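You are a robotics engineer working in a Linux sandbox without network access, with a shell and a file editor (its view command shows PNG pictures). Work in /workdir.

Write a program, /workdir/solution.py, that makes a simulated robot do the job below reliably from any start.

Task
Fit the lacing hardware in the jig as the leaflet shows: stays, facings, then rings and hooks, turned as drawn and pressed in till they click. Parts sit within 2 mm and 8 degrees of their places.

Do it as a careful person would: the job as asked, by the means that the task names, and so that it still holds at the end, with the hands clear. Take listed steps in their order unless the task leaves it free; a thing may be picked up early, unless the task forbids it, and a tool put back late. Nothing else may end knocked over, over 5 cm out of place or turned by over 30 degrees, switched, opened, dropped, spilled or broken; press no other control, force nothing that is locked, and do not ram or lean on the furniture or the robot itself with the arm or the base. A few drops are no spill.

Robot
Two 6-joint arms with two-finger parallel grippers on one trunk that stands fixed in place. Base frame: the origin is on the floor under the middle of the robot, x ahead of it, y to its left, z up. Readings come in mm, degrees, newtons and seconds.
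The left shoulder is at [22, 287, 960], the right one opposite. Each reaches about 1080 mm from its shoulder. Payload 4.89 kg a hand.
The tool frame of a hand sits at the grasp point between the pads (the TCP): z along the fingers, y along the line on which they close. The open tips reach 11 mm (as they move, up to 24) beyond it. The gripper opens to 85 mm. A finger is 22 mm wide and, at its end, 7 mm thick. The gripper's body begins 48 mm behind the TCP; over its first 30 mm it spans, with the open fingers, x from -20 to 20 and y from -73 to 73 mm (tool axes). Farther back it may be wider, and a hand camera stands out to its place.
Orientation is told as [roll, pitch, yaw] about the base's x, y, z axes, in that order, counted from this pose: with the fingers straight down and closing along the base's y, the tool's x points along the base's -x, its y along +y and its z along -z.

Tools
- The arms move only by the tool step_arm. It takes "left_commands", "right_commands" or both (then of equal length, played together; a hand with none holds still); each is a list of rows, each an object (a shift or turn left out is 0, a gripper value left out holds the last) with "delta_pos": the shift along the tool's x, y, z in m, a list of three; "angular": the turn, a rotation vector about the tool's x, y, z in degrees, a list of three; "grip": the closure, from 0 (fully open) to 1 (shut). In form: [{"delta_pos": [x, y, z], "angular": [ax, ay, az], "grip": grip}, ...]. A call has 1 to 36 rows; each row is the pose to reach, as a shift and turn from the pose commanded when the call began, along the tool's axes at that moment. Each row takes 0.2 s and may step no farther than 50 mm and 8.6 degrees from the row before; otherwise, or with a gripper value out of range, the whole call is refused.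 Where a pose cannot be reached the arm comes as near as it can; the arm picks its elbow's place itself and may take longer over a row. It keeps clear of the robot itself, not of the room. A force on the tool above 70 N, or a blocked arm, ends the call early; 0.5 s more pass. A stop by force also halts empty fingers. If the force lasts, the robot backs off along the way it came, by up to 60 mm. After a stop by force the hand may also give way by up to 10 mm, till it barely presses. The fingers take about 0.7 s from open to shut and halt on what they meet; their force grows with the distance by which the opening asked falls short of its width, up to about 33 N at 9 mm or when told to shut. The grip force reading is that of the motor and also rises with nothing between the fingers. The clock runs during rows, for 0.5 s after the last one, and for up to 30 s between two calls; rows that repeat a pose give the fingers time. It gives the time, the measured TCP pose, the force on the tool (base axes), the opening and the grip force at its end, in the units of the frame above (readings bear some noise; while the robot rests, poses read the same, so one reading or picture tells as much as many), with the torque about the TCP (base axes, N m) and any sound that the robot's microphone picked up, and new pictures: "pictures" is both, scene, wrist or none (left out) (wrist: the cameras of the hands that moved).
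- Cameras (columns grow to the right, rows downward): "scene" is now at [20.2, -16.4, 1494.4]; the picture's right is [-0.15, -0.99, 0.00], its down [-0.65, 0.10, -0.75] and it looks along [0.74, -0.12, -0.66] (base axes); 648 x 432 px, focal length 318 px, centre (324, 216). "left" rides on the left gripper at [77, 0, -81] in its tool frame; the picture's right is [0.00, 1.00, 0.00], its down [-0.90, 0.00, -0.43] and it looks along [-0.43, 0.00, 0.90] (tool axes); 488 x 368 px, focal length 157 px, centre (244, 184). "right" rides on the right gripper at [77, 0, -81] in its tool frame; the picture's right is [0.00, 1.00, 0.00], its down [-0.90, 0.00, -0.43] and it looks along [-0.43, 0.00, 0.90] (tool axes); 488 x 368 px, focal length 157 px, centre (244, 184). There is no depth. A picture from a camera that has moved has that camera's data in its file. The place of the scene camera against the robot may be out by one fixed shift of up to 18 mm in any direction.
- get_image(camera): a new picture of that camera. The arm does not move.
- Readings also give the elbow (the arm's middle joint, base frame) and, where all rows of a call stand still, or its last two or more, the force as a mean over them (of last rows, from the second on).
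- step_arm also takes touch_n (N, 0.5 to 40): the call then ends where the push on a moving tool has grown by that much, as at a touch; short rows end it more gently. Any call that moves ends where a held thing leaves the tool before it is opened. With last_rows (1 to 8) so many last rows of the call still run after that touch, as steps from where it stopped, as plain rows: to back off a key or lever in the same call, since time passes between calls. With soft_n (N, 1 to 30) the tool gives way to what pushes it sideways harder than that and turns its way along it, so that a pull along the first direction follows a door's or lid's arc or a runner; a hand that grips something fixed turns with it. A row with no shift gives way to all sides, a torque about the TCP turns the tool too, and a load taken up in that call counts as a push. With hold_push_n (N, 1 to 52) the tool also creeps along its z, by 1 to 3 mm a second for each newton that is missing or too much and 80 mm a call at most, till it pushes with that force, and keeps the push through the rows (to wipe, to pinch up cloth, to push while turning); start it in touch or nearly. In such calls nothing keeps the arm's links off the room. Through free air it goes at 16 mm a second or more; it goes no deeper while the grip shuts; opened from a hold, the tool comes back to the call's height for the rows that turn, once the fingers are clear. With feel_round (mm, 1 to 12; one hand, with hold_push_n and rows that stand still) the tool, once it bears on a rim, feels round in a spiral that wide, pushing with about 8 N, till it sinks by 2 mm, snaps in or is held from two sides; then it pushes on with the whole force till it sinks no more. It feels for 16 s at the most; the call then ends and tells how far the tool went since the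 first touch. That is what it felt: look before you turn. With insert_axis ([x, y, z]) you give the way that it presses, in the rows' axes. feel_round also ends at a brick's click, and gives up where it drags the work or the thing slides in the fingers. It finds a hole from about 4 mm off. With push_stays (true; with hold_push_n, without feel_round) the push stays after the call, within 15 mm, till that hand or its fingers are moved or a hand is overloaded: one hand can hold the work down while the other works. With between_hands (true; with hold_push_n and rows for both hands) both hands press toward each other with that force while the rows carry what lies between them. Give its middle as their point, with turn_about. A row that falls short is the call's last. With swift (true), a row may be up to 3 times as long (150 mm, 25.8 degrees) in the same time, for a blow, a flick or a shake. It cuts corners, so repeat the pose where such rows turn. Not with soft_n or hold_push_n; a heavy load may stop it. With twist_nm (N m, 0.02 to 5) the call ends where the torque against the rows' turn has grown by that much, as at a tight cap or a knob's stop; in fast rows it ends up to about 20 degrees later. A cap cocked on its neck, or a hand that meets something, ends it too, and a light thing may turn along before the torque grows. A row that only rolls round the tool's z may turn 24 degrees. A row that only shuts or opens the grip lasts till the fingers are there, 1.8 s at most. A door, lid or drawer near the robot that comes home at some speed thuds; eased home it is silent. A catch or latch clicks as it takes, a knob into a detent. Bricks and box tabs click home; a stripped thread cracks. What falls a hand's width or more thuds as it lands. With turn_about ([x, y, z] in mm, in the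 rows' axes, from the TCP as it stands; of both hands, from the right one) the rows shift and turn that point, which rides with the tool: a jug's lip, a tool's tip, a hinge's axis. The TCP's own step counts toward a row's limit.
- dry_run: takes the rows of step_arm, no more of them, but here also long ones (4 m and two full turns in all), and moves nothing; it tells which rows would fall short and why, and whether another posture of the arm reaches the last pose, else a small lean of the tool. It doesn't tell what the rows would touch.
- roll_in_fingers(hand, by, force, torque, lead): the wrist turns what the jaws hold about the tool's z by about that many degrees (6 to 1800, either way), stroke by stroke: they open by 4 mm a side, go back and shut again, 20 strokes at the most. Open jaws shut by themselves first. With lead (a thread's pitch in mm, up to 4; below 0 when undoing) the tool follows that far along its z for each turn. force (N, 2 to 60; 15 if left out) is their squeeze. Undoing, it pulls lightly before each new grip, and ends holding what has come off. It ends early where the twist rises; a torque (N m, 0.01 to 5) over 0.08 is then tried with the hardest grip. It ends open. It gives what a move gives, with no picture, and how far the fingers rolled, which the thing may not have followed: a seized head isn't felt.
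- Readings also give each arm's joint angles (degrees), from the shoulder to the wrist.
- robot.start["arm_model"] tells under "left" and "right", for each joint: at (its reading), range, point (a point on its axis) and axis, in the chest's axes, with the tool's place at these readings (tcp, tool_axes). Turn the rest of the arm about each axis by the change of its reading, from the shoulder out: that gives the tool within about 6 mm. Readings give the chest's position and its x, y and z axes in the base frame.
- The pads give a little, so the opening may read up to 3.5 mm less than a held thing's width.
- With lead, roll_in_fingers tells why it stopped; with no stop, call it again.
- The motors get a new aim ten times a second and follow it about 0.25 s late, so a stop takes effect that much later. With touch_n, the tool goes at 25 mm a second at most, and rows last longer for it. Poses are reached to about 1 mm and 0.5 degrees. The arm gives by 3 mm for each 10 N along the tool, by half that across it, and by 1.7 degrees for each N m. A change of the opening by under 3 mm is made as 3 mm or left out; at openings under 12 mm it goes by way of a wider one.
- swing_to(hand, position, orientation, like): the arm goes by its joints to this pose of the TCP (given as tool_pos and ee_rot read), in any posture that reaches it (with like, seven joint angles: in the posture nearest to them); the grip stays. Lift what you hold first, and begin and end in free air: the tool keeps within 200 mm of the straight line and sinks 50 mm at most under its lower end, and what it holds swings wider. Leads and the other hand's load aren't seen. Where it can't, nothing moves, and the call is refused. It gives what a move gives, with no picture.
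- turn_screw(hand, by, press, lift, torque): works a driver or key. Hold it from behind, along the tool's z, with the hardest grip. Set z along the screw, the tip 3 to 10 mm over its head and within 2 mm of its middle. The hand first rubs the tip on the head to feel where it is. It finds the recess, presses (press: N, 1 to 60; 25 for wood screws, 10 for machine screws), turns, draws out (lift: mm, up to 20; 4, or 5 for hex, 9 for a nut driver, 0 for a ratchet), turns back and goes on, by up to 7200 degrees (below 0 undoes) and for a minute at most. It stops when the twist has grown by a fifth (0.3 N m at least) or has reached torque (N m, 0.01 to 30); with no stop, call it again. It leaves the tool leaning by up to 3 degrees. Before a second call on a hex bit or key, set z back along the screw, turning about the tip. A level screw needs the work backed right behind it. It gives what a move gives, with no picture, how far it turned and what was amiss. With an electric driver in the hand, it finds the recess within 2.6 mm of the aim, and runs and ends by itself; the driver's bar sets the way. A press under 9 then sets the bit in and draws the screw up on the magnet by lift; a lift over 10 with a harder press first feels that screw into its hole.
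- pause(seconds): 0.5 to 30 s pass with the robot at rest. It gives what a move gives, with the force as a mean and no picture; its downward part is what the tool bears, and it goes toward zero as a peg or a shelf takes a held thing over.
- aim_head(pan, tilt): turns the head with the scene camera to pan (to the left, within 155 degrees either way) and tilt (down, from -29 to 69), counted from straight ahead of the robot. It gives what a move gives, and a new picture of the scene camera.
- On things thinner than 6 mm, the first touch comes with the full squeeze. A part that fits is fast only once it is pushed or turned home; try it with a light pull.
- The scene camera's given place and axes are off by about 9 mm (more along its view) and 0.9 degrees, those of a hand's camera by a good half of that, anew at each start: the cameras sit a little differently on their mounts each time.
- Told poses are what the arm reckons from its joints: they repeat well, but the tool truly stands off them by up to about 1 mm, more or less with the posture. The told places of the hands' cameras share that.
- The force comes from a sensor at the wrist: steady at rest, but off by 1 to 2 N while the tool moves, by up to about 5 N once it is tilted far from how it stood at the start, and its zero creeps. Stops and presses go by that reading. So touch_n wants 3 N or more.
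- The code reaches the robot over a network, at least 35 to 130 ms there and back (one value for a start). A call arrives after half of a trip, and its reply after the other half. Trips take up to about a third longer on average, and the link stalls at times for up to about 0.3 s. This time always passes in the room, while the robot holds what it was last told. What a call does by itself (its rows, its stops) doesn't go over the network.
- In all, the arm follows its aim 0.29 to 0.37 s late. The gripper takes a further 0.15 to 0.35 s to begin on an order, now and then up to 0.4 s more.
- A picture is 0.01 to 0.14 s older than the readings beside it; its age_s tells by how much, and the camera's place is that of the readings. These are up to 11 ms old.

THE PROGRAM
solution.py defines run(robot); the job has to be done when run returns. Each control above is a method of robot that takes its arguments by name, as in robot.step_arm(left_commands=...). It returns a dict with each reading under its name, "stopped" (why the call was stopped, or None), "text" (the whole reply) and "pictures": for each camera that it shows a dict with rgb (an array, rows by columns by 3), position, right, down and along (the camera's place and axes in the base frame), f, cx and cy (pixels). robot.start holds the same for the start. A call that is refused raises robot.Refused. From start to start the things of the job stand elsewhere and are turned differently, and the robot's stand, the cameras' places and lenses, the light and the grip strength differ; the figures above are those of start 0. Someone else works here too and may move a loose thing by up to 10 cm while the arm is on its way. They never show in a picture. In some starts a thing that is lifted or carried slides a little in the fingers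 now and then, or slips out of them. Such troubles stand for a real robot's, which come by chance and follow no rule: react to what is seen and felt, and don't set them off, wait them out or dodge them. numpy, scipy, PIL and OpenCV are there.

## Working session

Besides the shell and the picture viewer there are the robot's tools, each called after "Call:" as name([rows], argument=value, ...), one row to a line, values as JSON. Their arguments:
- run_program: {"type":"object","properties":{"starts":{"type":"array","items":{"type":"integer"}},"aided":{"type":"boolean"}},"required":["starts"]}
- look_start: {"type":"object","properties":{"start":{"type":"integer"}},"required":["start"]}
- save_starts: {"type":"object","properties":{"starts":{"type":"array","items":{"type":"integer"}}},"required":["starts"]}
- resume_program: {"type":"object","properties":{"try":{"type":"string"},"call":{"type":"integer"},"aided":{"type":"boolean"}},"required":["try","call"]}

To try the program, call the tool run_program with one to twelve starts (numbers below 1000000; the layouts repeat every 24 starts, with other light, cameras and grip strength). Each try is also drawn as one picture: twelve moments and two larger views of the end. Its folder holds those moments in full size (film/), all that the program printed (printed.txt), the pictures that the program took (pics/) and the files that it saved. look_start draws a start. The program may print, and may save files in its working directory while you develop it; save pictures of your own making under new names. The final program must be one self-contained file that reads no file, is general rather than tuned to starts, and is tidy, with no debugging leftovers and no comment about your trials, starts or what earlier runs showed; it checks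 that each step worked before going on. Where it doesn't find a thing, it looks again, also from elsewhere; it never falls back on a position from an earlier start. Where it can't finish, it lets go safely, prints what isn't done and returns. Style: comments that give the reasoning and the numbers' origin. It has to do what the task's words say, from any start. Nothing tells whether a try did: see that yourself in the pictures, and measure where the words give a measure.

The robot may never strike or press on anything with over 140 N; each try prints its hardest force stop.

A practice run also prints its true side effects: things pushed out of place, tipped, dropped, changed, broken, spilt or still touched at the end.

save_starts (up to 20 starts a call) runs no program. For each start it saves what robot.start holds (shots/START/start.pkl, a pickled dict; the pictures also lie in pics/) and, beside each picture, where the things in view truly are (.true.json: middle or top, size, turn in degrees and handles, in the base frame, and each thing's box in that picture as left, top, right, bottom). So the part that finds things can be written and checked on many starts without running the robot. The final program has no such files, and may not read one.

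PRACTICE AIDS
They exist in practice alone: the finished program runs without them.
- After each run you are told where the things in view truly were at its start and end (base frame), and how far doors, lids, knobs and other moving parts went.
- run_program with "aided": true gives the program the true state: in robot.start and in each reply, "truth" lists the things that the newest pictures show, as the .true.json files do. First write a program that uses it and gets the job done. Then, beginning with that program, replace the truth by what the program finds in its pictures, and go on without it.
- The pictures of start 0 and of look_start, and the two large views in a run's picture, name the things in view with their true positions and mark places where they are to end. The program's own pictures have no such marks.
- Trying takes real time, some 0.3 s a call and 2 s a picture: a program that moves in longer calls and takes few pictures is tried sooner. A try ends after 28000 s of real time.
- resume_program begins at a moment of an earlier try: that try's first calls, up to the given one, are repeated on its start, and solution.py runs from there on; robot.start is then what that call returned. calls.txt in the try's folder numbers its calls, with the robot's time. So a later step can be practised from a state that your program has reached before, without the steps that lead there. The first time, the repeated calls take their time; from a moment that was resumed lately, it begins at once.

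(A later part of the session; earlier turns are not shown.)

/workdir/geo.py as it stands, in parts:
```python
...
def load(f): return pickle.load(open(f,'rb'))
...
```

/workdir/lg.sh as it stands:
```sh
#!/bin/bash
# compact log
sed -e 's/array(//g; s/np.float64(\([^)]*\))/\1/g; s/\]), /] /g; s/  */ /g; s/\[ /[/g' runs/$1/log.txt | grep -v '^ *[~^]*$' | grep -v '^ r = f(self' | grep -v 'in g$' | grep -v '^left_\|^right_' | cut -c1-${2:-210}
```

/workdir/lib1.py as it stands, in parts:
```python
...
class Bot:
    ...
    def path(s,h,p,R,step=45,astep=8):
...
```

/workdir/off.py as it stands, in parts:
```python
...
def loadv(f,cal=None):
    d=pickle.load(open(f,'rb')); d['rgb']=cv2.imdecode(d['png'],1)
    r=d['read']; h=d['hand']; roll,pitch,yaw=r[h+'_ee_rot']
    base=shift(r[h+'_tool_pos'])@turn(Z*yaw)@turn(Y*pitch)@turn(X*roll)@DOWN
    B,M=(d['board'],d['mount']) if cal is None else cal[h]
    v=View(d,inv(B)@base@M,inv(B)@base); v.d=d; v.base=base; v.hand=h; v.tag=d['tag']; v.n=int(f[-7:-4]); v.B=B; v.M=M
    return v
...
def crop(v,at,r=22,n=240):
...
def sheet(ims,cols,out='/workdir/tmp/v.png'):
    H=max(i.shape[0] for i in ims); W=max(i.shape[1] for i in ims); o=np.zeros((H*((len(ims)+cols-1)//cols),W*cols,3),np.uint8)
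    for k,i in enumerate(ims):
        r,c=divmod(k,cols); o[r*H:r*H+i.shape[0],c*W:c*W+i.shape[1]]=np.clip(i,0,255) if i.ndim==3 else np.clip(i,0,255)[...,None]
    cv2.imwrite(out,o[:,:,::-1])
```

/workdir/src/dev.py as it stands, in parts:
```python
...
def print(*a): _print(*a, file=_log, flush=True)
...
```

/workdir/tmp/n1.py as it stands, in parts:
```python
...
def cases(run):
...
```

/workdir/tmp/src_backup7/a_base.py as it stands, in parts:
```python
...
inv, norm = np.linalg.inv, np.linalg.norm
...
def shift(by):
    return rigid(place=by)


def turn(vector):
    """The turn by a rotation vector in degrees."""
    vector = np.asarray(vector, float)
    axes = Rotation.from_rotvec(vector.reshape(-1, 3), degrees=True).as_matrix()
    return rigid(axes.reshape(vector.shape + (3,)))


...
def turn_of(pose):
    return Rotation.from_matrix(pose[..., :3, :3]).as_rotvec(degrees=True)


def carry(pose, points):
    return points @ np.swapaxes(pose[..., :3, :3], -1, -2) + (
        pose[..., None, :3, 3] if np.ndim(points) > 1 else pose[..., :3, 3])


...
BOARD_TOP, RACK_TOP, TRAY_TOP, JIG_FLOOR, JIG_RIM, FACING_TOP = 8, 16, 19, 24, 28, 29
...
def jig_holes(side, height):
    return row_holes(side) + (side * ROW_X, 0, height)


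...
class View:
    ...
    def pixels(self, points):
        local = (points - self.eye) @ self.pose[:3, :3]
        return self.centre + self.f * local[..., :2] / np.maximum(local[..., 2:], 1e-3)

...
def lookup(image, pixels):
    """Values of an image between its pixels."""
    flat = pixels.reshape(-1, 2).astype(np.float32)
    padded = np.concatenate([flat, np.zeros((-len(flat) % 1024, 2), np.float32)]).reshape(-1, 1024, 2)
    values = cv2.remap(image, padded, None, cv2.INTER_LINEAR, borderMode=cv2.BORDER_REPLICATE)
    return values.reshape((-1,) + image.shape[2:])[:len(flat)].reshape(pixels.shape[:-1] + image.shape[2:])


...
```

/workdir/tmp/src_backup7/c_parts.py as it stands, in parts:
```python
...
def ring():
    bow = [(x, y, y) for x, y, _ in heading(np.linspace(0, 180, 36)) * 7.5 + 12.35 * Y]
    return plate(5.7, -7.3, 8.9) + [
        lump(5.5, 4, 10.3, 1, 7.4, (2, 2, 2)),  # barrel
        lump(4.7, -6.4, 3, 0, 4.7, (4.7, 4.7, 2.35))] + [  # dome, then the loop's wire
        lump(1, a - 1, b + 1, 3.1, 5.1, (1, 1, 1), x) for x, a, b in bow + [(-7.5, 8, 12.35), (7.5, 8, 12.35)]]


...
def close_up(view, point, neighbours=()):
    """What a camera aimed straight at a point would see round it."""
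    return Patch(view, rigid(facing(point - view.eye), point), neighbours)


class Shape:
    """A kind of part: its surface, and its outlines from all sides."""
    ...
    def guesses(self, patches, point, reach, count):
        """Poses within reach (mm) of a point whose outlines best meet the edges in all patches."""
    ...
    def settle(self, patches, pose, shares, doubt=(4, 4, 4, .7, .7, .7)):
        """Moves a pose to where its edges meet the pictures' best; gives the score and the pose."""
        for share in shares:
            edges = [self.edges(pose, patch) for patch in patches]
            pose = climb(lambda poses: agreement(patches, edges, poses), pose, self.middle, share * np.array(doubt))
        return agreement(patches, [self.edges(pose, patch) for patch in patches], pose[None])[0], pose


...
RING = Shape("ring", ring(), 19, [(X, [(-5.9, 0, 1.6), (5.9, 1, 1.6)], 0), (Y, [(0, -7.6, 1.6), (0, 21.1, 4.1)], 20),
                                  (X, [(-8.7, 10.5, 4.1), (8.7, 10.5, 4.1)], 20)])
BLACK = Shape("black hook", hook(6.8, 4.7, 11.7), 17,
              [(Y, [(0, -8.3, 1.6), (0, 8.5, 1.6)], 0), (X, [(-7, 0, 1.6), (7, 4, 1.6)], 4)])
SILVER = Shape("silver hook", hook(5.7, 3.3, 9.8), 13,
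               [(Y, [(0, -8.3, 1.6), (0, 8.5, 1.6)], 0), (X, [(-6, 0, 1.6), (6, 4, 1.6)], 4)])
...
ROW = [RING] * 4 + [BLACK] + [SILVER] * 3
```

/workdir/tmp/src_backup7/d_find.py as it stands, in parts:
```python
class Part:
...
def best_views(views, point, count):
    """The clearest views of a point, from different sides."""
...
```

View /workdir/tmp/v.png

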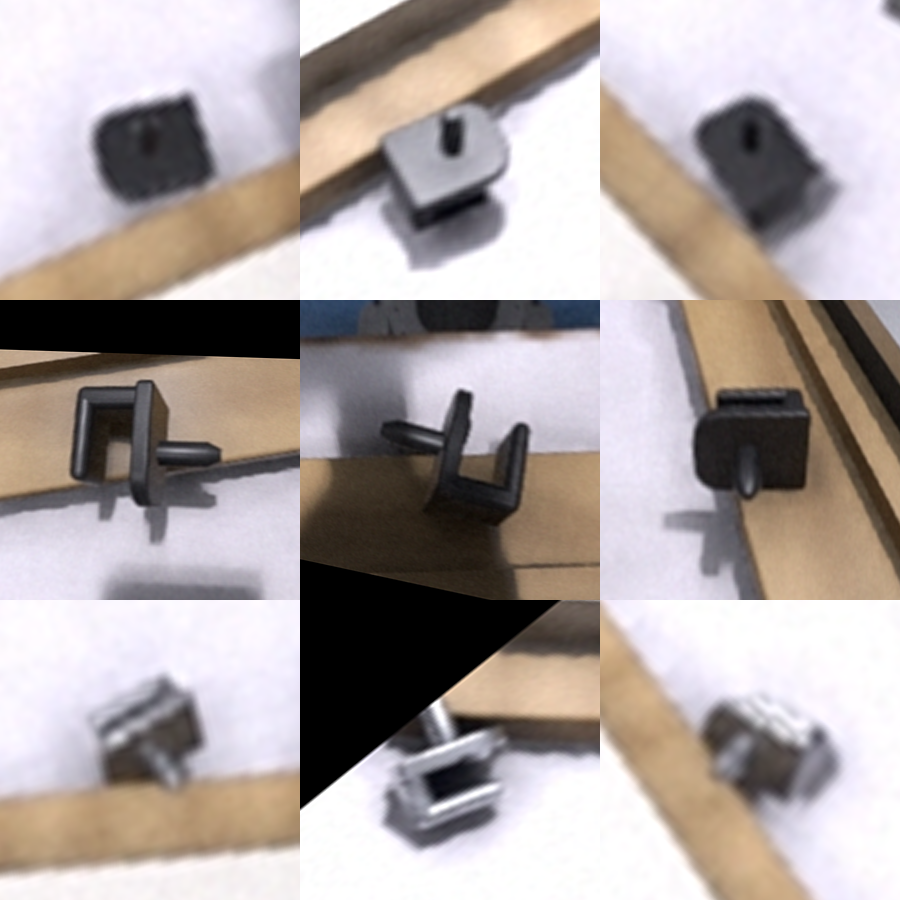

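```bash
cd /workdir; cat > tmp/s7.py <<'E'
import re,glob,collections,numpy as np,sys,pickle
C=collections.Counter(); cases=[]
for f in sorted(glob.glob('/workdir/runs/0*/log.txt')):
    n=int(f.split('/')[-2][:3])
    if n<18: continue
    for l in open(f):
        l=re.sub(r' +',' ',re.sub(r'array\(|np.float64','',l)).replace('[ ','[').replace(']),',']')
        k=re.match(r'\[(\d+) v(\d+) c\d+\] inspect \[(.*?)\] -> (\w+) \[(.*?)\] yaw (\S+) t(\d+)( HOLE)? \((\d), (.*?)\) (.*)',l)
        if not k: continue
        T=re.findall(r"'(\w+)', \[(.*?)\] (\S+), (\d+)",k[11])
        if not T: continue
        P=np.array(k[5].split(),float); nm,p,y,tl=min(T,key=lambda x:np.linalg.norm(np.array(x[1].split(','),float)-P))
        if np.linalg.norm(np.array(p.split(','),float)-P)>5: continue
        C[(nm,k[4],bool(k[8]))]+=1
        if nm!='bra': cases.append((f.split('/')[-2],int(k[2]),int(k[9]),P,nm,int(tl),bool(k[8])))
        if nm.replace('bra','rin')!=k[4]: print(f,l[:170])
print(C); pickle.dump(cases,open('/workdir/tmp/hookcases.pkl','wb')); print(len(cases))
E
python3 tmp/s7.py; du -sh runs; ls runs/026_start25 | head -5
```

```text
/workdir/runs/019_start1/log.txt [2040 v188 c627] inspect [-27. -201. 27.7] -> bla [-25.2 -207.7 24.1] yaw -141 t105 (3, (17.32)) [('sil', [-25.1, -207.1, 24.9] -135.0, 108)]

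/workdir/runs/019_start1/log.txt [2086 v192 c640] inspect [18. -237. 26.5] -> bla [17. -241.5 24.3] yaw 53 t107 (2, (19.79)) [('sil', [18., -241., 25.] 48.0, 108)]

/workdir/runs/019_start4/log.txt [942 v98 c288] inspect [127.4 -161.4 8.7] -> bla [127.1 -161.7 6.1] yaw -21 t113 (2, (21.62)) [('sil', [127.5, -162. , 5.2] -21.0, 108)]

Counter({('bra', 'rin', False): 376, ('sil', 'sil', False): 300, ('bra', 'rin', True): 259, ('sil', 'sil', True): 140, ('bla', 'bla', False): 62, ('bla', 'bla', True): 29, ('sil', 'bla', False): 3})
534
4.5G	runs
cal.pkl
calls.txt
film
film.png
log.txt
```

```bash
cd /workdir; cat > tmp/b2.py <<'E'
from off import *
import os,multiprocessing as mp
cases=pickle.load(open('tmp/hookcases.pkl','rb'))
rng=np.random.default_rng(0)
cases=[c for c in cases if c[0][:3]>='026' and (c[4]=='bla' or rng.random()<.33)]
def feats(ch,p,reach):
    patches=[close_up(v,p) for v in ch]; out=[]
    for sh in (SILVER,BLACK):
        fits=[sh.settle(patches,g,[1.5]) for g in sh.guesses(patches,p,reach,4)]
        s,pose=sh.settle(patches,max(fits,key=first)[1],[1,.5])
        inside=carry(pose,sh.sparse[sh.sparse[:,2]>0]*.8)
        per=[np.percentile(lookup(pa.rgb,pa.pixels(inside)).mean(1),[25,50,75,90])/np.percentile(pa.rgb.mean(2),75) for pa in patches]
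        out.append((s,np.array(per)))
    return out
def one(c):
    run,n,k,P,nm,tl,hole=c
    try: ch=[loadv(f'runs/{run}/v{i:03d}.pkl') for i in range(n-k+1,n+1)]
    except FileNotFoundError: return None
    r=[('near',nm,tl,run,n,feats(ch,P,4))]
    if not hole and not(-93<P[0]<93 and -291<P[1]<-145):
        W=[loadv(f'runs/{run}/v{i:03d}.pkl') for i in range(17,37)] if os.path.exists(f'runs/{run}/cal.pkl') else []
        ch=best_views(W,P,3) if W else []
        if len(ch)>1: r.append(('far',nm,tl,run,n,feats(ch,P,5)))
    return r
cases.append(('029_start31',36,2,np.array([-41.5,-313,11.]),'bla',180,False))
with mp.Pool(2) as p: R=[x for r in p.map(one,cases) if r for x in r]
pickle.dump(R,open('tmp/hookfeats.pkl','wb')); print(len(R))
E
time OMP_NUM_THREADS=1 PYTHONPATH=$PYTHONPATH:. python3 tmp/b2.py
```

```text
179
real	0m52.258s
user	1m41.790s
sys	0m0.810s
```

```bash
cd /workdir; cat > tmp/b3.py <<'E'
import pickle,numpy as np
np.set_printoptions(precision=2,suppress=True,linewidth=200)
R=pickle.load(open('tmp/hookfeats.pkl','rb'))
for where in('near','far'):
  for kind in('bla','sil'):
    S=[r for r in R if r[0]==where and r[1]==kind and max(r[5][0][0],r[5][1][0])>15]
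    ratio=np.array([r[5][1][0]/r[5][0][0] for r in S]); per=[r[5][1][1] for r in S]
    q=lambda a:np.percentile(a,[0,3,10,50,90,97,100])
    print(where,kind,len(S)); print('  ratio',q(ratio))
    for j,nm in enumerate((25,50,75,90)):
        print('  p',nm,'mean',q([p[:,j].mean() for p in per]),'min',q([p[:,j].min() for p in per]))
    print('  now',q(ratio/(.85+np.array([p[:,1].mean() for p in per]))), 'min50',q(ratio/(.9+np.array([p[:,1].min() for p in per]))),'min75',q(ratio/(.8+np.array([p[:,2].min() for p in per]))))
E
python3 tmp/b3.py
```

```text
near bla 63
  ratio [1.2  1.27 1.31 1.52 1.81 1.99 1.99]
  p 25 mean [0.07 0.09 0.11 0.14 0.22 0.25 0.26] min [0.03 0.04 0.05 0.1  0.15 0.17 0.21]
  p 50 mean [0.13 0.14 0.15 0.19 0.28 0.29 0.31] min [0.07 0.09 0.1  0.14 0.2  0.23 0.27]
  p 75 mean [0.17 0.19 0.2  0.26 0.33 0.36 0.4 ] min [0.09 0.12 0.14 0.18 0.26 0.3  0.38]
  p 90 mean [0.23 0.24 0.26 0.34 0.5  0.55 0.58] min [0.16 0.17 0.18 0.25 0.36 0.43 0.52]
  now [1.14 1.17 1.2  1.44 1.73 1.83 1.92] min50 [1.12 1.23 1.26 1.48 1.74 1.82 1.9 ] min75 [1.19 1.29 1.33 1.54 1.83 1.93 2.03]
near sil 78
  ratio [0.53 0.55 0.62 0.78 0.93 0.98 1.03]
  p 25 mean [0.26 0.28 0.3  0.43 0.57 0.62 0.64] min [0.17 0.22 0.25 0.34 0.46 0.51 0.59]
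  p 50 mean [0.31 0.35 0.4  0.57 0.72 0.79 0.88] min [0.25 0.27 0.32 0.43 0.58 0.63 0.75]
  p 75 mean [0.38 0.46 0.51 0.71 0.87 0.97 1.14] min [0.28 0.34 0.38 0.57 0.72 0.78 1.  ]
  p 90 mean [0.46 0.57 0.63 0.87 1.01 1.11 1.39] min [0.33 0.43 0.48 0.7  0.87 0.97 1.32]
  now [0.32 0.35 0.43 0.56 0.68 0.77 0.88] min50 [0.36 0.38 0.44 0.59 0.73 0.81 0.86] min75 [0.3  0.37 0.43 0.58 0.73 0.83 0.89]
far bla 20
  ratio [1.06 1.09 1.16 1.3  1.49 1.58 1.65]
  p 25 mean [0.1  0.1  0.13 0.18 0.23 0.36 0.37] min [0.05 0.06 0.07 0.11 0.17 0.2  0.21]
  p 50 mean [0.13 0.14 0.18 0.23 0.3  0.39 0.39] min [0.09 0.09 0.12 0.16 0.21 0.22 0.22]
  p 75 mean [0.17 0.17 0.23 0.29 0.39 0.4  0.4 ] min [0.11 0.11 0.16 0.21 0.23 0.24 0.25]
  p 90 mean [0.3  0.3  0.35 0.39 0.49 0.5  0.51] min [0.19 0.21 0.23 0.27 0.34 0.36 0.37]
  now [0.95 0.96 0.99 1.2  1.42 1.46 1.47] min50 [1.02 1.04 1.06 1.2  1.45 1.54 1.61] min75 [1.06 1.08 1.13 1.27 1.57 1.63 1.7 ]
far sil 14
  ratio [0.72 0.72 0.72 0.83 0.87 0.89 0.9 ]
  p 25 mean [0.23 0.25 0.29 0.46 0.65 0.74 0.77] min [0.22 0.23 0.25 0.37 0.47 0.51 0.53]
  p 50 mean [0.33 0.35 0.39 0.56 0.71 0.83 0.89] min [0.3  0.32 0.34 0.48 0.54 0.57 0.59]
  p 75 mean [0.51 0.52 0.53 0.73 0.77 0.88 0.95] min [0.35 0.41 0.49 0.58 0.64 0.67 0.68]
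  p 90 mean [0.64 0.66 0.7  0.84 0.96 0.98 0.98] min [0.39 0.47 0.58 0.69 0.8  0.86 0.89]
  now [0.47 0.47 0.48 0.57 0.67 0.69 0.69] min50 [0.52 0.52 0.52 0.6  0.66 0.68 0.68] min75 [0.52 0.52 0.54 0.6  0.65 0.66 0.67]
```

```bash
cd /workdir; for s in 25 26 27 32 34 35; do echo "== $s"; python3 st.py 029_start$s | grep -B1 -A1 '^ !\|WRONG\|none@\|PRESSED\|push' | grep -v '^--' | cut -c1-130; grep -h 'FAULTS\|doubt' runs/029_start$s/log.txt; done
```

```text
== 25
132 SURVEY 17
174 v39 none@1,-84,42
188 near stay carry_strip l 0/27.2
414 v71 rin@-21,-165,18 t0H r k0 0>0 l0A c32 w11.8
 !something slipped out of the right hand
449 round [] 16 rin [-20.7 -165.1 18.2] yaw -91 t0 HOLE
487 v81 rin@-66,-163,18 t0H fit_part l 0 l0/12.0 feel
 !MISS left [35.8 84.5 53.7] [35.7 84.5 53.6] [-0.6 0.8 4.5] [758.9 105.5 90. 11.7] [11.7, 6
 !MISS left [33.1 85.8 70.9] [35.7 84.6 75.6] [0.2 -0.6 0.1] [762. 103.2 90. 11.7] [11.8, 61
550 v83 rin@24,83,30 t1 PRESSED 30 True
579 v85 rin@-20,-298,16 t5 r k0 4>5 l1A c37 w11.8/12.4
1158 v116 rin@-28,-201,28 t104 r k1 11>-80 l24A c80 w28.7/28.8
1204 v118 rin@-69,-194,19 t18 WRONG(bra -68,-193,20 y-29.0 t17) PRESSED 5 False
1226 v120 rin@-68,-195,18 t0H fit_part r 0 l0/12.0
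1562 v137 sil@110,-13,7 t112 l k3 30>-10 l89 c132 w19.8
 !something slipped out of the left hand
1604 round [] 16 sil [110.2 -12.9 7.2] yaw 126 t112
1818 v155 sil@-26,-205,25 t110 r k0 8>-80 l22A c55 w16.8/17.2
1858 v157 sil@-70,-237,23 t20 PRESSED 5 False
1881 v159 sil@-72,-237,19 t0H fit_part r 0 l0/16.8
2123 v172 sil@-72,-238,19 t0H fit_part r 0 l0/17.2 feel
 !END fitted 16 laid 4 sim 2178 real 2367 cpu 169 mem 281
[2169 v178 c676] FAULTS 16 [array([31., 84.]), array([31., 60.])]
In doubt: the ring at [31. 84.] clicked, but does not look right.
In doubt: the ring at [31. 60.] clicked, but does not look right.
== 26
662 v76 rin@-60,-316,6 t61 r k3 0>55 l16A c93 w28/28.4
696 v78 rin@-34,-238,20 t20 PRESSED 5 False
718 v80 rin@-34,-238,18 t0H fit_part r 0 l0/11.9
757 v82 rin@-120,-180,8 t178 r k0 23>60 l96 c117 w11.8/11.9
813 v85 none@-27,-237,32
834 round [0. -0. 0.2 -0.8 0.1 -0. ] 16 rin [-49.9 -234.6 28.5] yaw 85
1256 v113 sil@15,-240,26 t111 r k0 8>80 l23A c62 w16.8/17.1
1293 v115 sil@-71,-166,23 t23 PRESSED 5 False
1313 v117 sil@-73,-165,19 t0H fit_part r 0 l0/16.8
1449 v124 sil@-72,-237,19 t0H fit_part r 0 l0/17.1
1493 v126 sil@189,-254,7 t111 push r 40
1519 v128 sil@110,-61,10 t175 r k3 0>-80 l99 c138 w18/18.3
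1822 v145 sil@-72,-236,19 t0H fit_part r 0 l0/17.1
 !END fitted 16 laid 4 sim 1872 real 2001 cpu 137 mem 281
[1865 v151 c579] FAULTS 16 []
== 27
288 round [] 16 rin [-114.2 -56.2 4.6] yaw 64 t51 carry_strip r 6
 !the fingers shut on 0.0 mm, not 28.1
308 far stay
1421 v136 sil@14,-232,25 t108 r k0 8>80 l21A c60 w16.8/16.8
 !something slipped out of the right hand
1456 round [] 16 sil [1.9 -206.8 25.7] yaw -135 t109
1584 v152 sil@23,-333,6 t112 r k0 8>-80 l25A c60 w16.8/17.2
1615 v154 sil@-70,-166,22 t20 PRESSED 5 False
1635 v156 sil@-70,-166,22 t23 r k0 9>30 l0A c26 w16.8/17.2
1668 v158 sil@18,-236,19 t0H fit_part r 0 l0/17.2
1704 v160 sil@118,-176,5 t103 WRONG(sil 118,-177,7 y175.0 t108) r k0 30>10 l63 c94 w16.8/17.2
1732 v162 sil@15,-237,26 t108 r k0 8>80 l20A c82 w16.8/17.2
2083 v183 sil@-72,-164,19 t0H fit_part r 0 l0/16.8
 !END fitted 16 laid 4 sim 2130 real 2252 cpu 182 mem 278
[2124 v189 c688] FAULTS 16 []
== 32
657 v76 rin@-115,-147,5 t61 l k3 0>-5 l64 c154 w21.3
 !something slipped out of the left hand
698 round [] 16 rin [-115.1 -147.4 5.1] yaw 85 t61
778 v88 rin@-77,-204,18 t0H fit_part l 0 l0/12.0
 !something slipped out of the left hand
841 round [] 16 rin [20.5 40.4 34.8] yaw 118 t63
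916 v104 rin@-78,-200,18 t0H fit_part l 0 l0/12.0
964 v106 rin@-113,-261,4 t60 WRONG(bra -112,-260,5 y-22.0 t60) l k1 1>60 l0A c58 w28.7/28.5
1007 v108 rin@-22,-169,18 t0H fit_part l 0 l0/12.0
1649 v139 sil@-32,-239,25 t111 r k0 8>80 l24A c65 w16.8/17.3
1691 v142 none@-69,-167,21 TRUE [('sil', [-58.2, -169.9, 25.1] -36.0, 10
1704 v144 sil@-58,-170,25 t110 r k0 8>-80 l23A c59 w16.8/17.3
1750 v147 none@-69,-238,21
1769 round [] 16 sil [-53.7 -240.2 25.2] yaw -44 t109
1936 v163 sil@-106,-219,8 t117 l k3 0>-80 l40A c107 w18.5/17.3
1987 v166 none@-68,-240,23
1998 v168 sil@-55,-243,24 t110 r k0 4>-80 l30A c63 w16.8/17.3
2180 v180 sil@-59,-159,26 t115 r k0 8>-80 l28A c64 w16.8/16.8
2217 v182 sil@-69,-164,24 t32 PRESSED 5 False
2252 v185 sil@-69,-163,24 t27 l k0 3>-25 l2A c27 w16.8/17.3
2446 v200 sil@-72,-201,19 t0H fit_part r 0 l0/16.8
 !the silver hook has moved in the fingers
2486 round [] 15
2620 v237 none@-136,-56,6
2640 v240 none@-72,-114,19
2659 v243 none@210,-208,6
2679 v246 none@204,-192,6
2699 v249 none@-72,114,19
2726 v252 none@202,-268,6
2737 v254 sil@-35,-84,37 t49
2799 v265 sil@-26,-237,19 t0H fit_part r 0 l0/16.8
 !END fitted 16 laid 4 sim 2851 real 2825 cpu 248 mem 280
[2845 v271 c855] FAULTS 16 []
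== 34
1154 v106 bla@-71,-165,20 t0H fit_part r 0 l0/16.8
1199 v110 none@-27,-237,28 TRUE [('sil', [-25.9, -236.9, 27. ] 75.0, 90)
1220 round [] 16 sil [-26.2 -237.4 28.1] yaw 76 t91
1620 v139 sil@-62,-246,25 t112 r k0 8>-75 l29A c63 w16.8/16.8
1653 v141 sil@-70,-239,23 t22 PRESSED 5 False
1677 v143 sil@-70,-239,23 t22 r k0 5>-20 l1A c25 w16.8/17.2
1706 v145 sil@18,-201,19 t0H fit_part r 0 l0/17.2
 !something slipped out of the right hand
1747 round [] 16 sil [-32.1 -140.9 17.6] yaw 106 t117
1960 v166 sil@-72,-165,19 t0H fit_part r 0 l0/17.2
 !something slipped out of the right hand
1998 round [] 15 sil [-16.7 -315.3 9.9] yaw 178 t178
2109 v186 sil@-72,-166,19 t0H fit_part r 0 l0/17.2
 !the silver hook has moved in the fingers
2170 round [0. 0. -0.2 0.6 0.1 -0. ] 16 sil [-71.9 -164.9 19.4] yaw -12
2296 v201 sil@17,-236,19 t0H fit_part r 0 l0/17.2
 !something slipped out of the right hand
2332 round [0. 0. -0.2 0.7 0.1 -0. ] 16 sil [41.6 -155. 25.5] yaw -48 t
2345 v210 none@42,-155,26
2364 round [0. 0. 0.1 -0.6 -0.1 -0. ] 16 sil [61.6 -223.1 25.1] yaw -67
2520 v227 sil@-72,-165,19 t0H fit_part r 0 l0/16.8
 !END fitted 16 laid 4 sim 2578 real 2641 cpu 229 mem 281
[2572 v233 c817] FAULTS 16 []
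== 35
574 v74 rin@-115,-128,5 t61 r k3 60>0 l15A c104 w28.1/28.8
604 v76 rin@-24,-244,20 t20 PRESSED 5 False
623 v78 rin@-24,-243,18 t0H fit_part r 0 l0/12.0
663 v80 rin@112,-123,5 t61 r k3 0>0 l61 c154 w21.5
 !something slipped out of the right hand
696 round [] 16 rin [111.6 -123.4 5. ] yaw 67 t61
1775 v151 sil@-71,-165,19 t0H fit_part r 0 l0/17.2 feel
1818 v153 sil@52,-311,7 t108 WRONG(sil 52,-309,8 y-91.0 t119) r k0 10>-80 l21A c62 w16.8/17.2
1862 v156 sil@-60,-204,25 t109 r k0 8>-80 l21A c52 w16.8/16.8
1906 v159 none@-69,-202,21
1920 v162 sil@-50,-211,29 t180 r k0 23>60 l98 c109 w16.8/16.8
2008 round [] 16 sil [-70. -201.7 20.7] yaw 165 t15
2020 v173 none@-70,-202,21
2029 v175 sil@-55,-204,25 t109 r k0 8>-80 l22A c68 w16.8/16.8
2112 v180 sil@-72,-202,19 t0H fit_part r 0 l0/16.8
 !END fitted 16 laid 4 sim 2172 real 2238 cpu 166 mem 288
[2166 v186 c696] FAULTS 16 []
```

```bash
cd /workdir; ./lg.sh 029_start25 200 | awk '/^\[(41[0-9]|4[2-9][0-9]|5[0-7][0-9]) /||/^trying/' | head -30; echo; ./lg.sh 029_start27 200 | awk '/^\[(2[3-9][0-9]|3[0-6][0-9]) /||/^trying/' | head -22; echo; ./lg.sh 029_start32 200 | grep -A8 '^\[2446' | head -14
cat > tmp/b4.py <<'E'
from off import *
V=[loadv(f'runs/029_start25/v{i:03d}.pkl') for i in range(173,179)]
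ims=[]
seats=[Part(shape, shift(jig_holes(side, FACING_TOP)[k]) @ turn(Z * 90 * side)) for k, shape in enumerate(ROW) for side in (1, -1)]
for seat in seats:
    ch=best_views(V,seat.middle,3)
    patches=[close_up(v,seat.middle,[s for s in seats if s is not seat]) for v in ch]
    sc,pose=seat.shape.settle(patches, seat.pose, [1, .5], (0, 0, 4, .7, .7, 0))
    print(seat.shape.name,seat.pose[:2,3],round(sc,1),(pose-seat.pose)[:3,3],turn_of(inv(seat.pose)@pose),[v.n for v in ch])
for p in ((20,72,30),(-20,72,30)):
  for v in best_views(V,np.array(p,float),3): ims.append(crop(v,np.array(p,float),40,330)[0])
sheet(ims,3)
E
PYTHONPATH=$PYTHONPATH:. python3 tmp/b4.py
```

```text
[414 v71 c121] inspect [-20.8 -165.1 18.2] -> rin [-20.7 -165.1 18.2] yaw -91 t0 HOLE (2, 1.36) [('bra', [-20. , -164.3, 18.5] -90.0, 0)]
[414 v71 c121] DO shift_part right pick 0 width 11.8 kind 0 cost 31.8 opening 19.8 pitch 0 lean 0 sink 9 aimed 1 hole 0
trying again: something slipped out of the right hand
[430 v71 c126] let go [-35.8 -164.8 53.5] F [-1.0, -0.2, 0.9] w 4.0 the held thing left the 
[449 v77 c134] ROUND [0. 0. 0. 0. 0. 0.] 16 rin [-20.7 -165.1 18.2] yaw -91 t0 HOLE
[458 v79 c136] inspect [-65.8 -272.9 18.2] -> rin [-66.1 -272.8 18.2] yaw -90 t0 HOLE (2, 2.04) [('bra', [-65.2, -272.3, 18.5] -90.0, 0)]
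[458 v79 c136] DO shift_part right pick 0 width 11.8 kind 0 cost 32.6 opening 19.8 pitch 0 lean 0 sink 9 aimed 1 hole 0
[470 v79 c141] took 12.0 at [-0.1 -0.2 -0.1] ask 8.6 N 16.9
[474 v79 c142] hover rin [-65.1 -162.9 36.1] yaw -75 t0 [('bra', [-65. , -162.2, 36.5] -75.0, 1)]
[477 v79 c143] let go [-76.9 -166.1 43.8] F [-1.1, 0.7, 0.4] w 12.0 
[487 v81 c147] inspect [-65.5 -163.2 18.2] -> rin [-65.5 -163.1 18.2] yaw -75 t0 HOLE (2, 1.83) [('bra', [-65. , -162.3, 18.5] -75.0, 0)]
[487 v81 c147] DO fit_part left pick 0 width 11.8 kind 0 cost 27.1 opening 19.8 lean 0
[509 v81 c153] took 12.0 at [-0.4 0.1 -0. ] ask 6.3 N 25.9
[515 v81 c154] hover rin [23.9 83.9 44.3] yaw 90 t0 [('bra', [23.1, 84.2, 44.8] 90.0, 0)]
[521 v81 c157] press (22,) [36.8 83.7 53. ] F [-4.8, 1.7, 20.5] w 12.0 
[538 v81 c158] press (26,) 4 [35.7 84.5 53.6] F [6.1, -2.3, 6.4] w 12.0 {'first touch': [-1.1, 0.8, 0.2]}
[538 v81 c158] let go [35.7 84.5 53.6] F [6.1, -2.3, 6.4] w 12.0 {'first touch': [-1.1, 0.8, 0.2]}
[550 v83 c164] inspect [24.2 84. 28.2] -> rin [24. 83.2 30.4] yaw 94 t1 (2, 1.81) [('bra', [23.1, 83.2, 29.8] 94.0, 0)]
[562 v83 c168] press (30,) [37. 83.5 56.9] F [-5.6, 2.5, 30.9] w 0.0 {'heard': 'snap'}
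[565 v83 c170] PRESSED 30 True
[565 v83 c170] SEAT 1 ring
[579 v85 c173] inspect [-20.1 -298.1 16.1] -> rin [-20.2 -298.4 15.8] yaw 31 t5 (2, 1.78) [('bra', [-20.2, -297.3, 16.5] 32.0, 3)]
[579 v85 c173] DO shift_part right pick 4 width 11.8 kind 0 cost 37.3 opening 19.8 pitch 5 lean 1.3 sink 6.3 aimed 1 hole 6
trying again: something slipped out of the left hand

[236 v49 c64] strip far stay [0. 0. -0.] [-7.9 241.9 -8. -7.9 241.9 -8. ] [(90.0, 0)]
[236 v49 c64] DO carry_strip right pick 0 width 27.6 opening 37.5 cost 4.3
[248 v49 c69] took 26.8 at [-0.2 0.2 -0.2] ask 0 N 37.8
[249 v50 c70] held [-0.1 -0. 0.2 0.5 -15.7 -0.2]
[257 v51 c73] held [0.5 -0.1 -0. -0. 0. -0.4]
[264 v51 c75] let go [32.7 59.8 50.9] F [-0.2, -0.3, 2.7] w 26.8 the force on the tool ch 
[273 v53 c79] strip far stay [-0.6 4.4 -0.5] [0.3 0.4 2.1 -1. 0.4 3.3] [(90.0, 4)]
[288 v59 c85] ROUND [0. 0. 0. 0. 0. 0.] 16 rin [-114.2 -56.2 4.6] yaw 64 t51
[288 v59 c85] DO carry_strip right pick 6 width 28.1 opening 38.1 cost 41.6
trying again: the fingers shut on 0.0 mm, not 28.1
[299 v59 c89] let go [34.9 30.5 50.7] F [1.1, -0.4, 2.4] w 0.0 
[308 v61 c93] strip far stay [-0.1 0.8 -0. ] [0.6 0.3 0.5 0.5 0.3 0.7] [(90.0, 0)]
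[315 v63 c95] strip near facing [0. 0. 0.] [-41. 241.8 -10. -40.9 241.8 -10. ] [(-90.0, 0)]
[315 v63 c95] DO carry_strip right pick 0 width 27.6 opening 37.5 cost 4.3
[328 v63 c100] took 27.2 at [0.3 -0.3 -0. ] ask 0 N 37.9
[329 v64 c101] held [0.3 -0. -0.2 -0. 0.3 -0.3]
[336 v65 c104] held [-0. 0. 0. -0.1 0. -0.2]
[345 v65 c106] let go [-32.6 44.1 49.2] F [-0.1, -0.2, 0.0] w 27.2 
[354 v67 c110] strip near facing [-0. 0.5 -0.2] [0.1 0.3 0.3 -0.6 0.3 0.5] [(-90.0, 0)]
[361 v69 c112] strip far facing [0. 0. -0.] [41.2 241.8 -10. 41.1 241.8 -10. ] [(90.0, 0)]
[361 v69 c112] DO carry_strip left pick 25 width 28.1 opening 38.1 cost 33.2
trying again: something slipped out of the right hand

[2446 v200 c751] inspect [-69.5 -201.7 23.5] -> sil [-72.1 -201. 19.4] yaw 78 t0 HOLE (3, 1.78) [('sil', [-72.2, -200.9, 19.1] 78.0, 0)]
[2446 v200 c751] DO fit_part right pick 0 width 16.8 kind 0 cost 22 opening 24.8 lean 0
[2461 v200 c756] took 16.8 at [-0.1 0.1 -0.3] ask 13.6 N 10.9
trying again: the silver hook has moved in the fingers
[2468 v200 c757] let go [-38.7 -84.4 69.4] F [0.1, 0.4, 0.8] w 14.1 
[2486 v206 c765] ROUND [0. 0. 0. 0. 0. 0.] 15 
[2620 v237 c798] inspect [-136. -56. 6.] -> None (2, 0) []
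[2640 v240 c801] inspect [-72. -114. 19.] -> None (3, 0) []
[2659 v243 c804] inspect [210. -208. 6.] -> None (3, 0) []
[2679 v246 c807] inspect [204. -192. 6.] -> None (3, 0) []
ring [31. 84.] 29.0 [2.2  0.18 0.  ] [0.   0.   3.27] [173, 175, 174]
ring [-31.  84.] 28.7 [0.55 0.66 0.  ] [0.   0.   1.03] [174, 175, 173]
ring [31. 60.] 27.0 [ 2.17 -0.03  0.  ] [ 0.   0.  -0.9] [173, 175, 174]
ring [-31.  60.] 24.4 [0.61 0.38 0.  ] [0.   0.   0.49] [174, 175, 173]
ring [31. 36.] 26.0 [1.94 0.07 0.  ] [ 0.    0.   -0.04] [173, 175, 177]
ring [-31.  36.] 26.4 [0.53 0.44 0.  ] [0.   0.   0.33] [175, 173, 174]
ring [31. 12.] 27.2 [1.88 0.2  0.  ] [ 0.    0.   -0.07] [176, 173, 178]
ring [-31.  12.] 26.5 [0.42 0.57 0.  ] [0.   0.   0.16] [175, 173, 178]
black hook [ 31.2 -12. ] 25.2 [1.   0.12 0.  ] [ 0.    0.   -0.53] [176, 178, 173]
black hook [-31.2 -12. ] 25.5 [0.99 0.54 0.  ] [0.  0.  0.1] [175, 178, 174]
silver hook [ 32.5 -36. ] 25.9 [1.08 0.22 0.  ] [ 0.    0.   -0.08] [177, 176, 178]
silver hook [-32.5 -36. ] 22.1 [0.96 0.56 0.  ] [0.  0.  0.2] [178, 176, 174]
silver hook [ 35.2 -60. ] 24.5 [1.12 0.07 0.  ] [ 0.    0.   -3.04] [177, 176, 178]
silver hook [-35.2 -60. ] 22.6 [0.83 0.4  0.  ] [ 0.    0.   -1.45] [178, 176, 175]
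silver hook [ 39.25 -84.  ] 22.5 [ 1.25 -0.43  0.  ] [ 0.    0.   -1.01] [177, 176, 173]
silver hook [-39.25 -84.  ] 21.5 [0.91 0.33 0.  ] [ 0.    0.   -1.52] [178, 175, 177]
```

View /workdir/tmp/v.png

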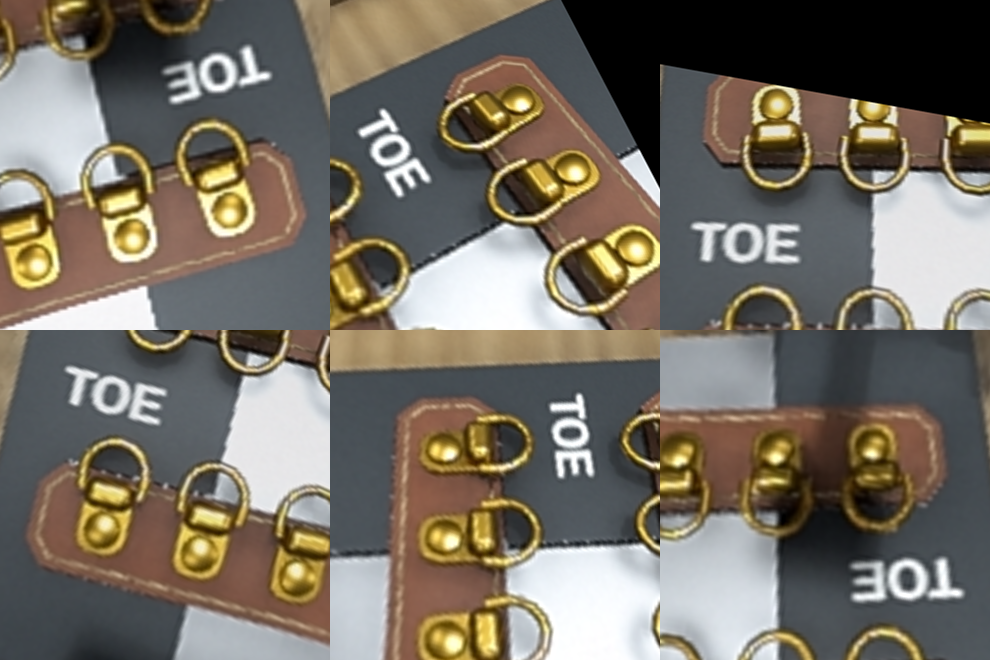

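```bash
cd /workdir; cat > tmp/b5.py <<'E'
from off import *
seats=[Part(shape, shift(jig_holes(side, FACING_TOP)[k]) @ turn(Z * 90 * side)) for k, shape in enumerate(ROW) for side in (1, -1)]
for run in sys.argv[1:]:
    V=[loadv(f) for f in sorted(glob.glob(f'runs/{run}/v[0-9]*.pkl'))[-6:]]
    off=[];yaw=[]
    for seat in seats:
        ch=best_views(V,seat.middle,3)
        patches=[close_up(v,seat.middle,[s for s in seats if s is not seat]) for v in ch]
        sc,pose=seat.shape.settle(patches, seat.pose, [1, .5], (0, 0, 4, .7, .7, 0))
        off.append((pose-seat.pose)[:2,3]); yaw.append(turn_of(inv(seat.pose)@pose)[2])
    off=np.array(off); d=(off[0::2]-off[1::2])/2
    print(run,'common',off.mean(0),'outward ring',d[:4].mean(0),'black',d[4],'silver',d[5:].mean(0),'yaw',np.round(yaw).astype(int))
E
PYTHONPATH=$PYTHONPATH:. python3 tmp/b5.py 029_start{25,26,27,32,34,35}; grep -h 'inspect.*rin.*yaw -\(89\|90\|91\) t0 HOLE' runs/029_start*/log.txt | sed 's/.*-> rin \[ *//; s/\].*//' | awk '{x=($1+72)%45; printf "%.1f ", x}'
```

```text
029_start25 common [1.15 0.27] outward ring [ 0.76 -0.2 ] black [ 0.01 -0.21] silver [ 0.12 -0.24] yaw [ 3  1 -1  0  0  0  0  0 -1  0  0  0 -3 -1 -1 -2]
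029_start26 common [-0.01  0.45] outward ring [1.   0.14] black [0.15 0.25] silver [0.08 0.17] yaw [ 0  1 -1 -2  0 -1  1  0  0  1  3  0 -1  0  0  0]
029_start27 common [0.47 0.37] outward ring [1.   0.11] black [0.05 0.01] silver [0.   0.07] yaw [-1  0 -1 -1  0  0  1  0  0  0  1  0 -4  0  1 -1]
029_start32 common [-0.07  0.33] outward ring [ 1.06 -0.14] black [ 0.21 -0.18] silver [ 0.26 -0.13] yaw [ 2  0  1 -1  2  0  0  0 -1 -2  0 -1  0  0  0 -1]
029_start34 common [0.6  0.26] outward ring [1.11 0.03] black [ 0.3 -0. ] silver [0.48 0.04] yaw [ 0 -1  0 -1  0  0  1  1  0  0  0  0  0  0  0  0]
029_start35 common [0.41 0.41] outward ring [ 0.64 -0.04] black [-0.05  0.07] silver [-0.27 -0.01] yaw [-2  0  0  0  1  0  0  0  0 -1 -1  0  0 -1 -2 -1]
6.3 5.9 6.7 6.8 6.8 6.7 6.8 6.8 6.7 6.3 6.3 6.3 6.5 6.2 6.3 6.2 6.1 6.1 6.4 6.3 
```

```bash
cd /workdir; cat > tmp/b6.py <<'E'
from off import *
import re
def ring2(d):
    L=ring()
    for k,l in enumerate(L):
        if k not in (2,3): l[:,1]+=d
    return L
S={d:Shape('r',ring2(d),19,[]) for d in (.4,0,-.4,-.8,-1.2)}
res=[]
for f in sorted(glob.glob('runs/029_start*/log.txt')):
    for l in open(f):
        k=re.match(r'\[(\d+) v(\d+) c\d+\] inspect \[(.*?)\] -> rin \[(.*?)\] yaw (\S+) t(\d+) \((\d),',l)
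        if not k or int(k[6])<55 or np.random.rand()<.6: continue
        n,c=int(k[2]),int(k[7]); P=np.array(k[4].split(),float)
        ch=[loadv(f.replace('log.txt',f'v{i:03d}.pkl')) for i in range(n-c+1,n+1)]
        patches=[close_up(v,P) for v in ch]
        pose=max([RING.settle(patches,g,[1.5]) for g in RING.guesses(patches,P,3,3)],key=first)[1]
        res.append([s.settle(patches,pose@shift(-d*Y),[.5,.3])[0] for d,s in S.items()])
res=np.array(res); print(len(res),list(S),res.mean(0),np.bincount(res.argmax(1)))
E
PYTHONPATH=$PYTHONPATH:. python3 tmp/b6.py
```

```text
24 [0.4, 0, -0.4, -0.8, -1.2] [31.86 32.66 32.71 32.67 32.05] [1 7 7 8 1]
```

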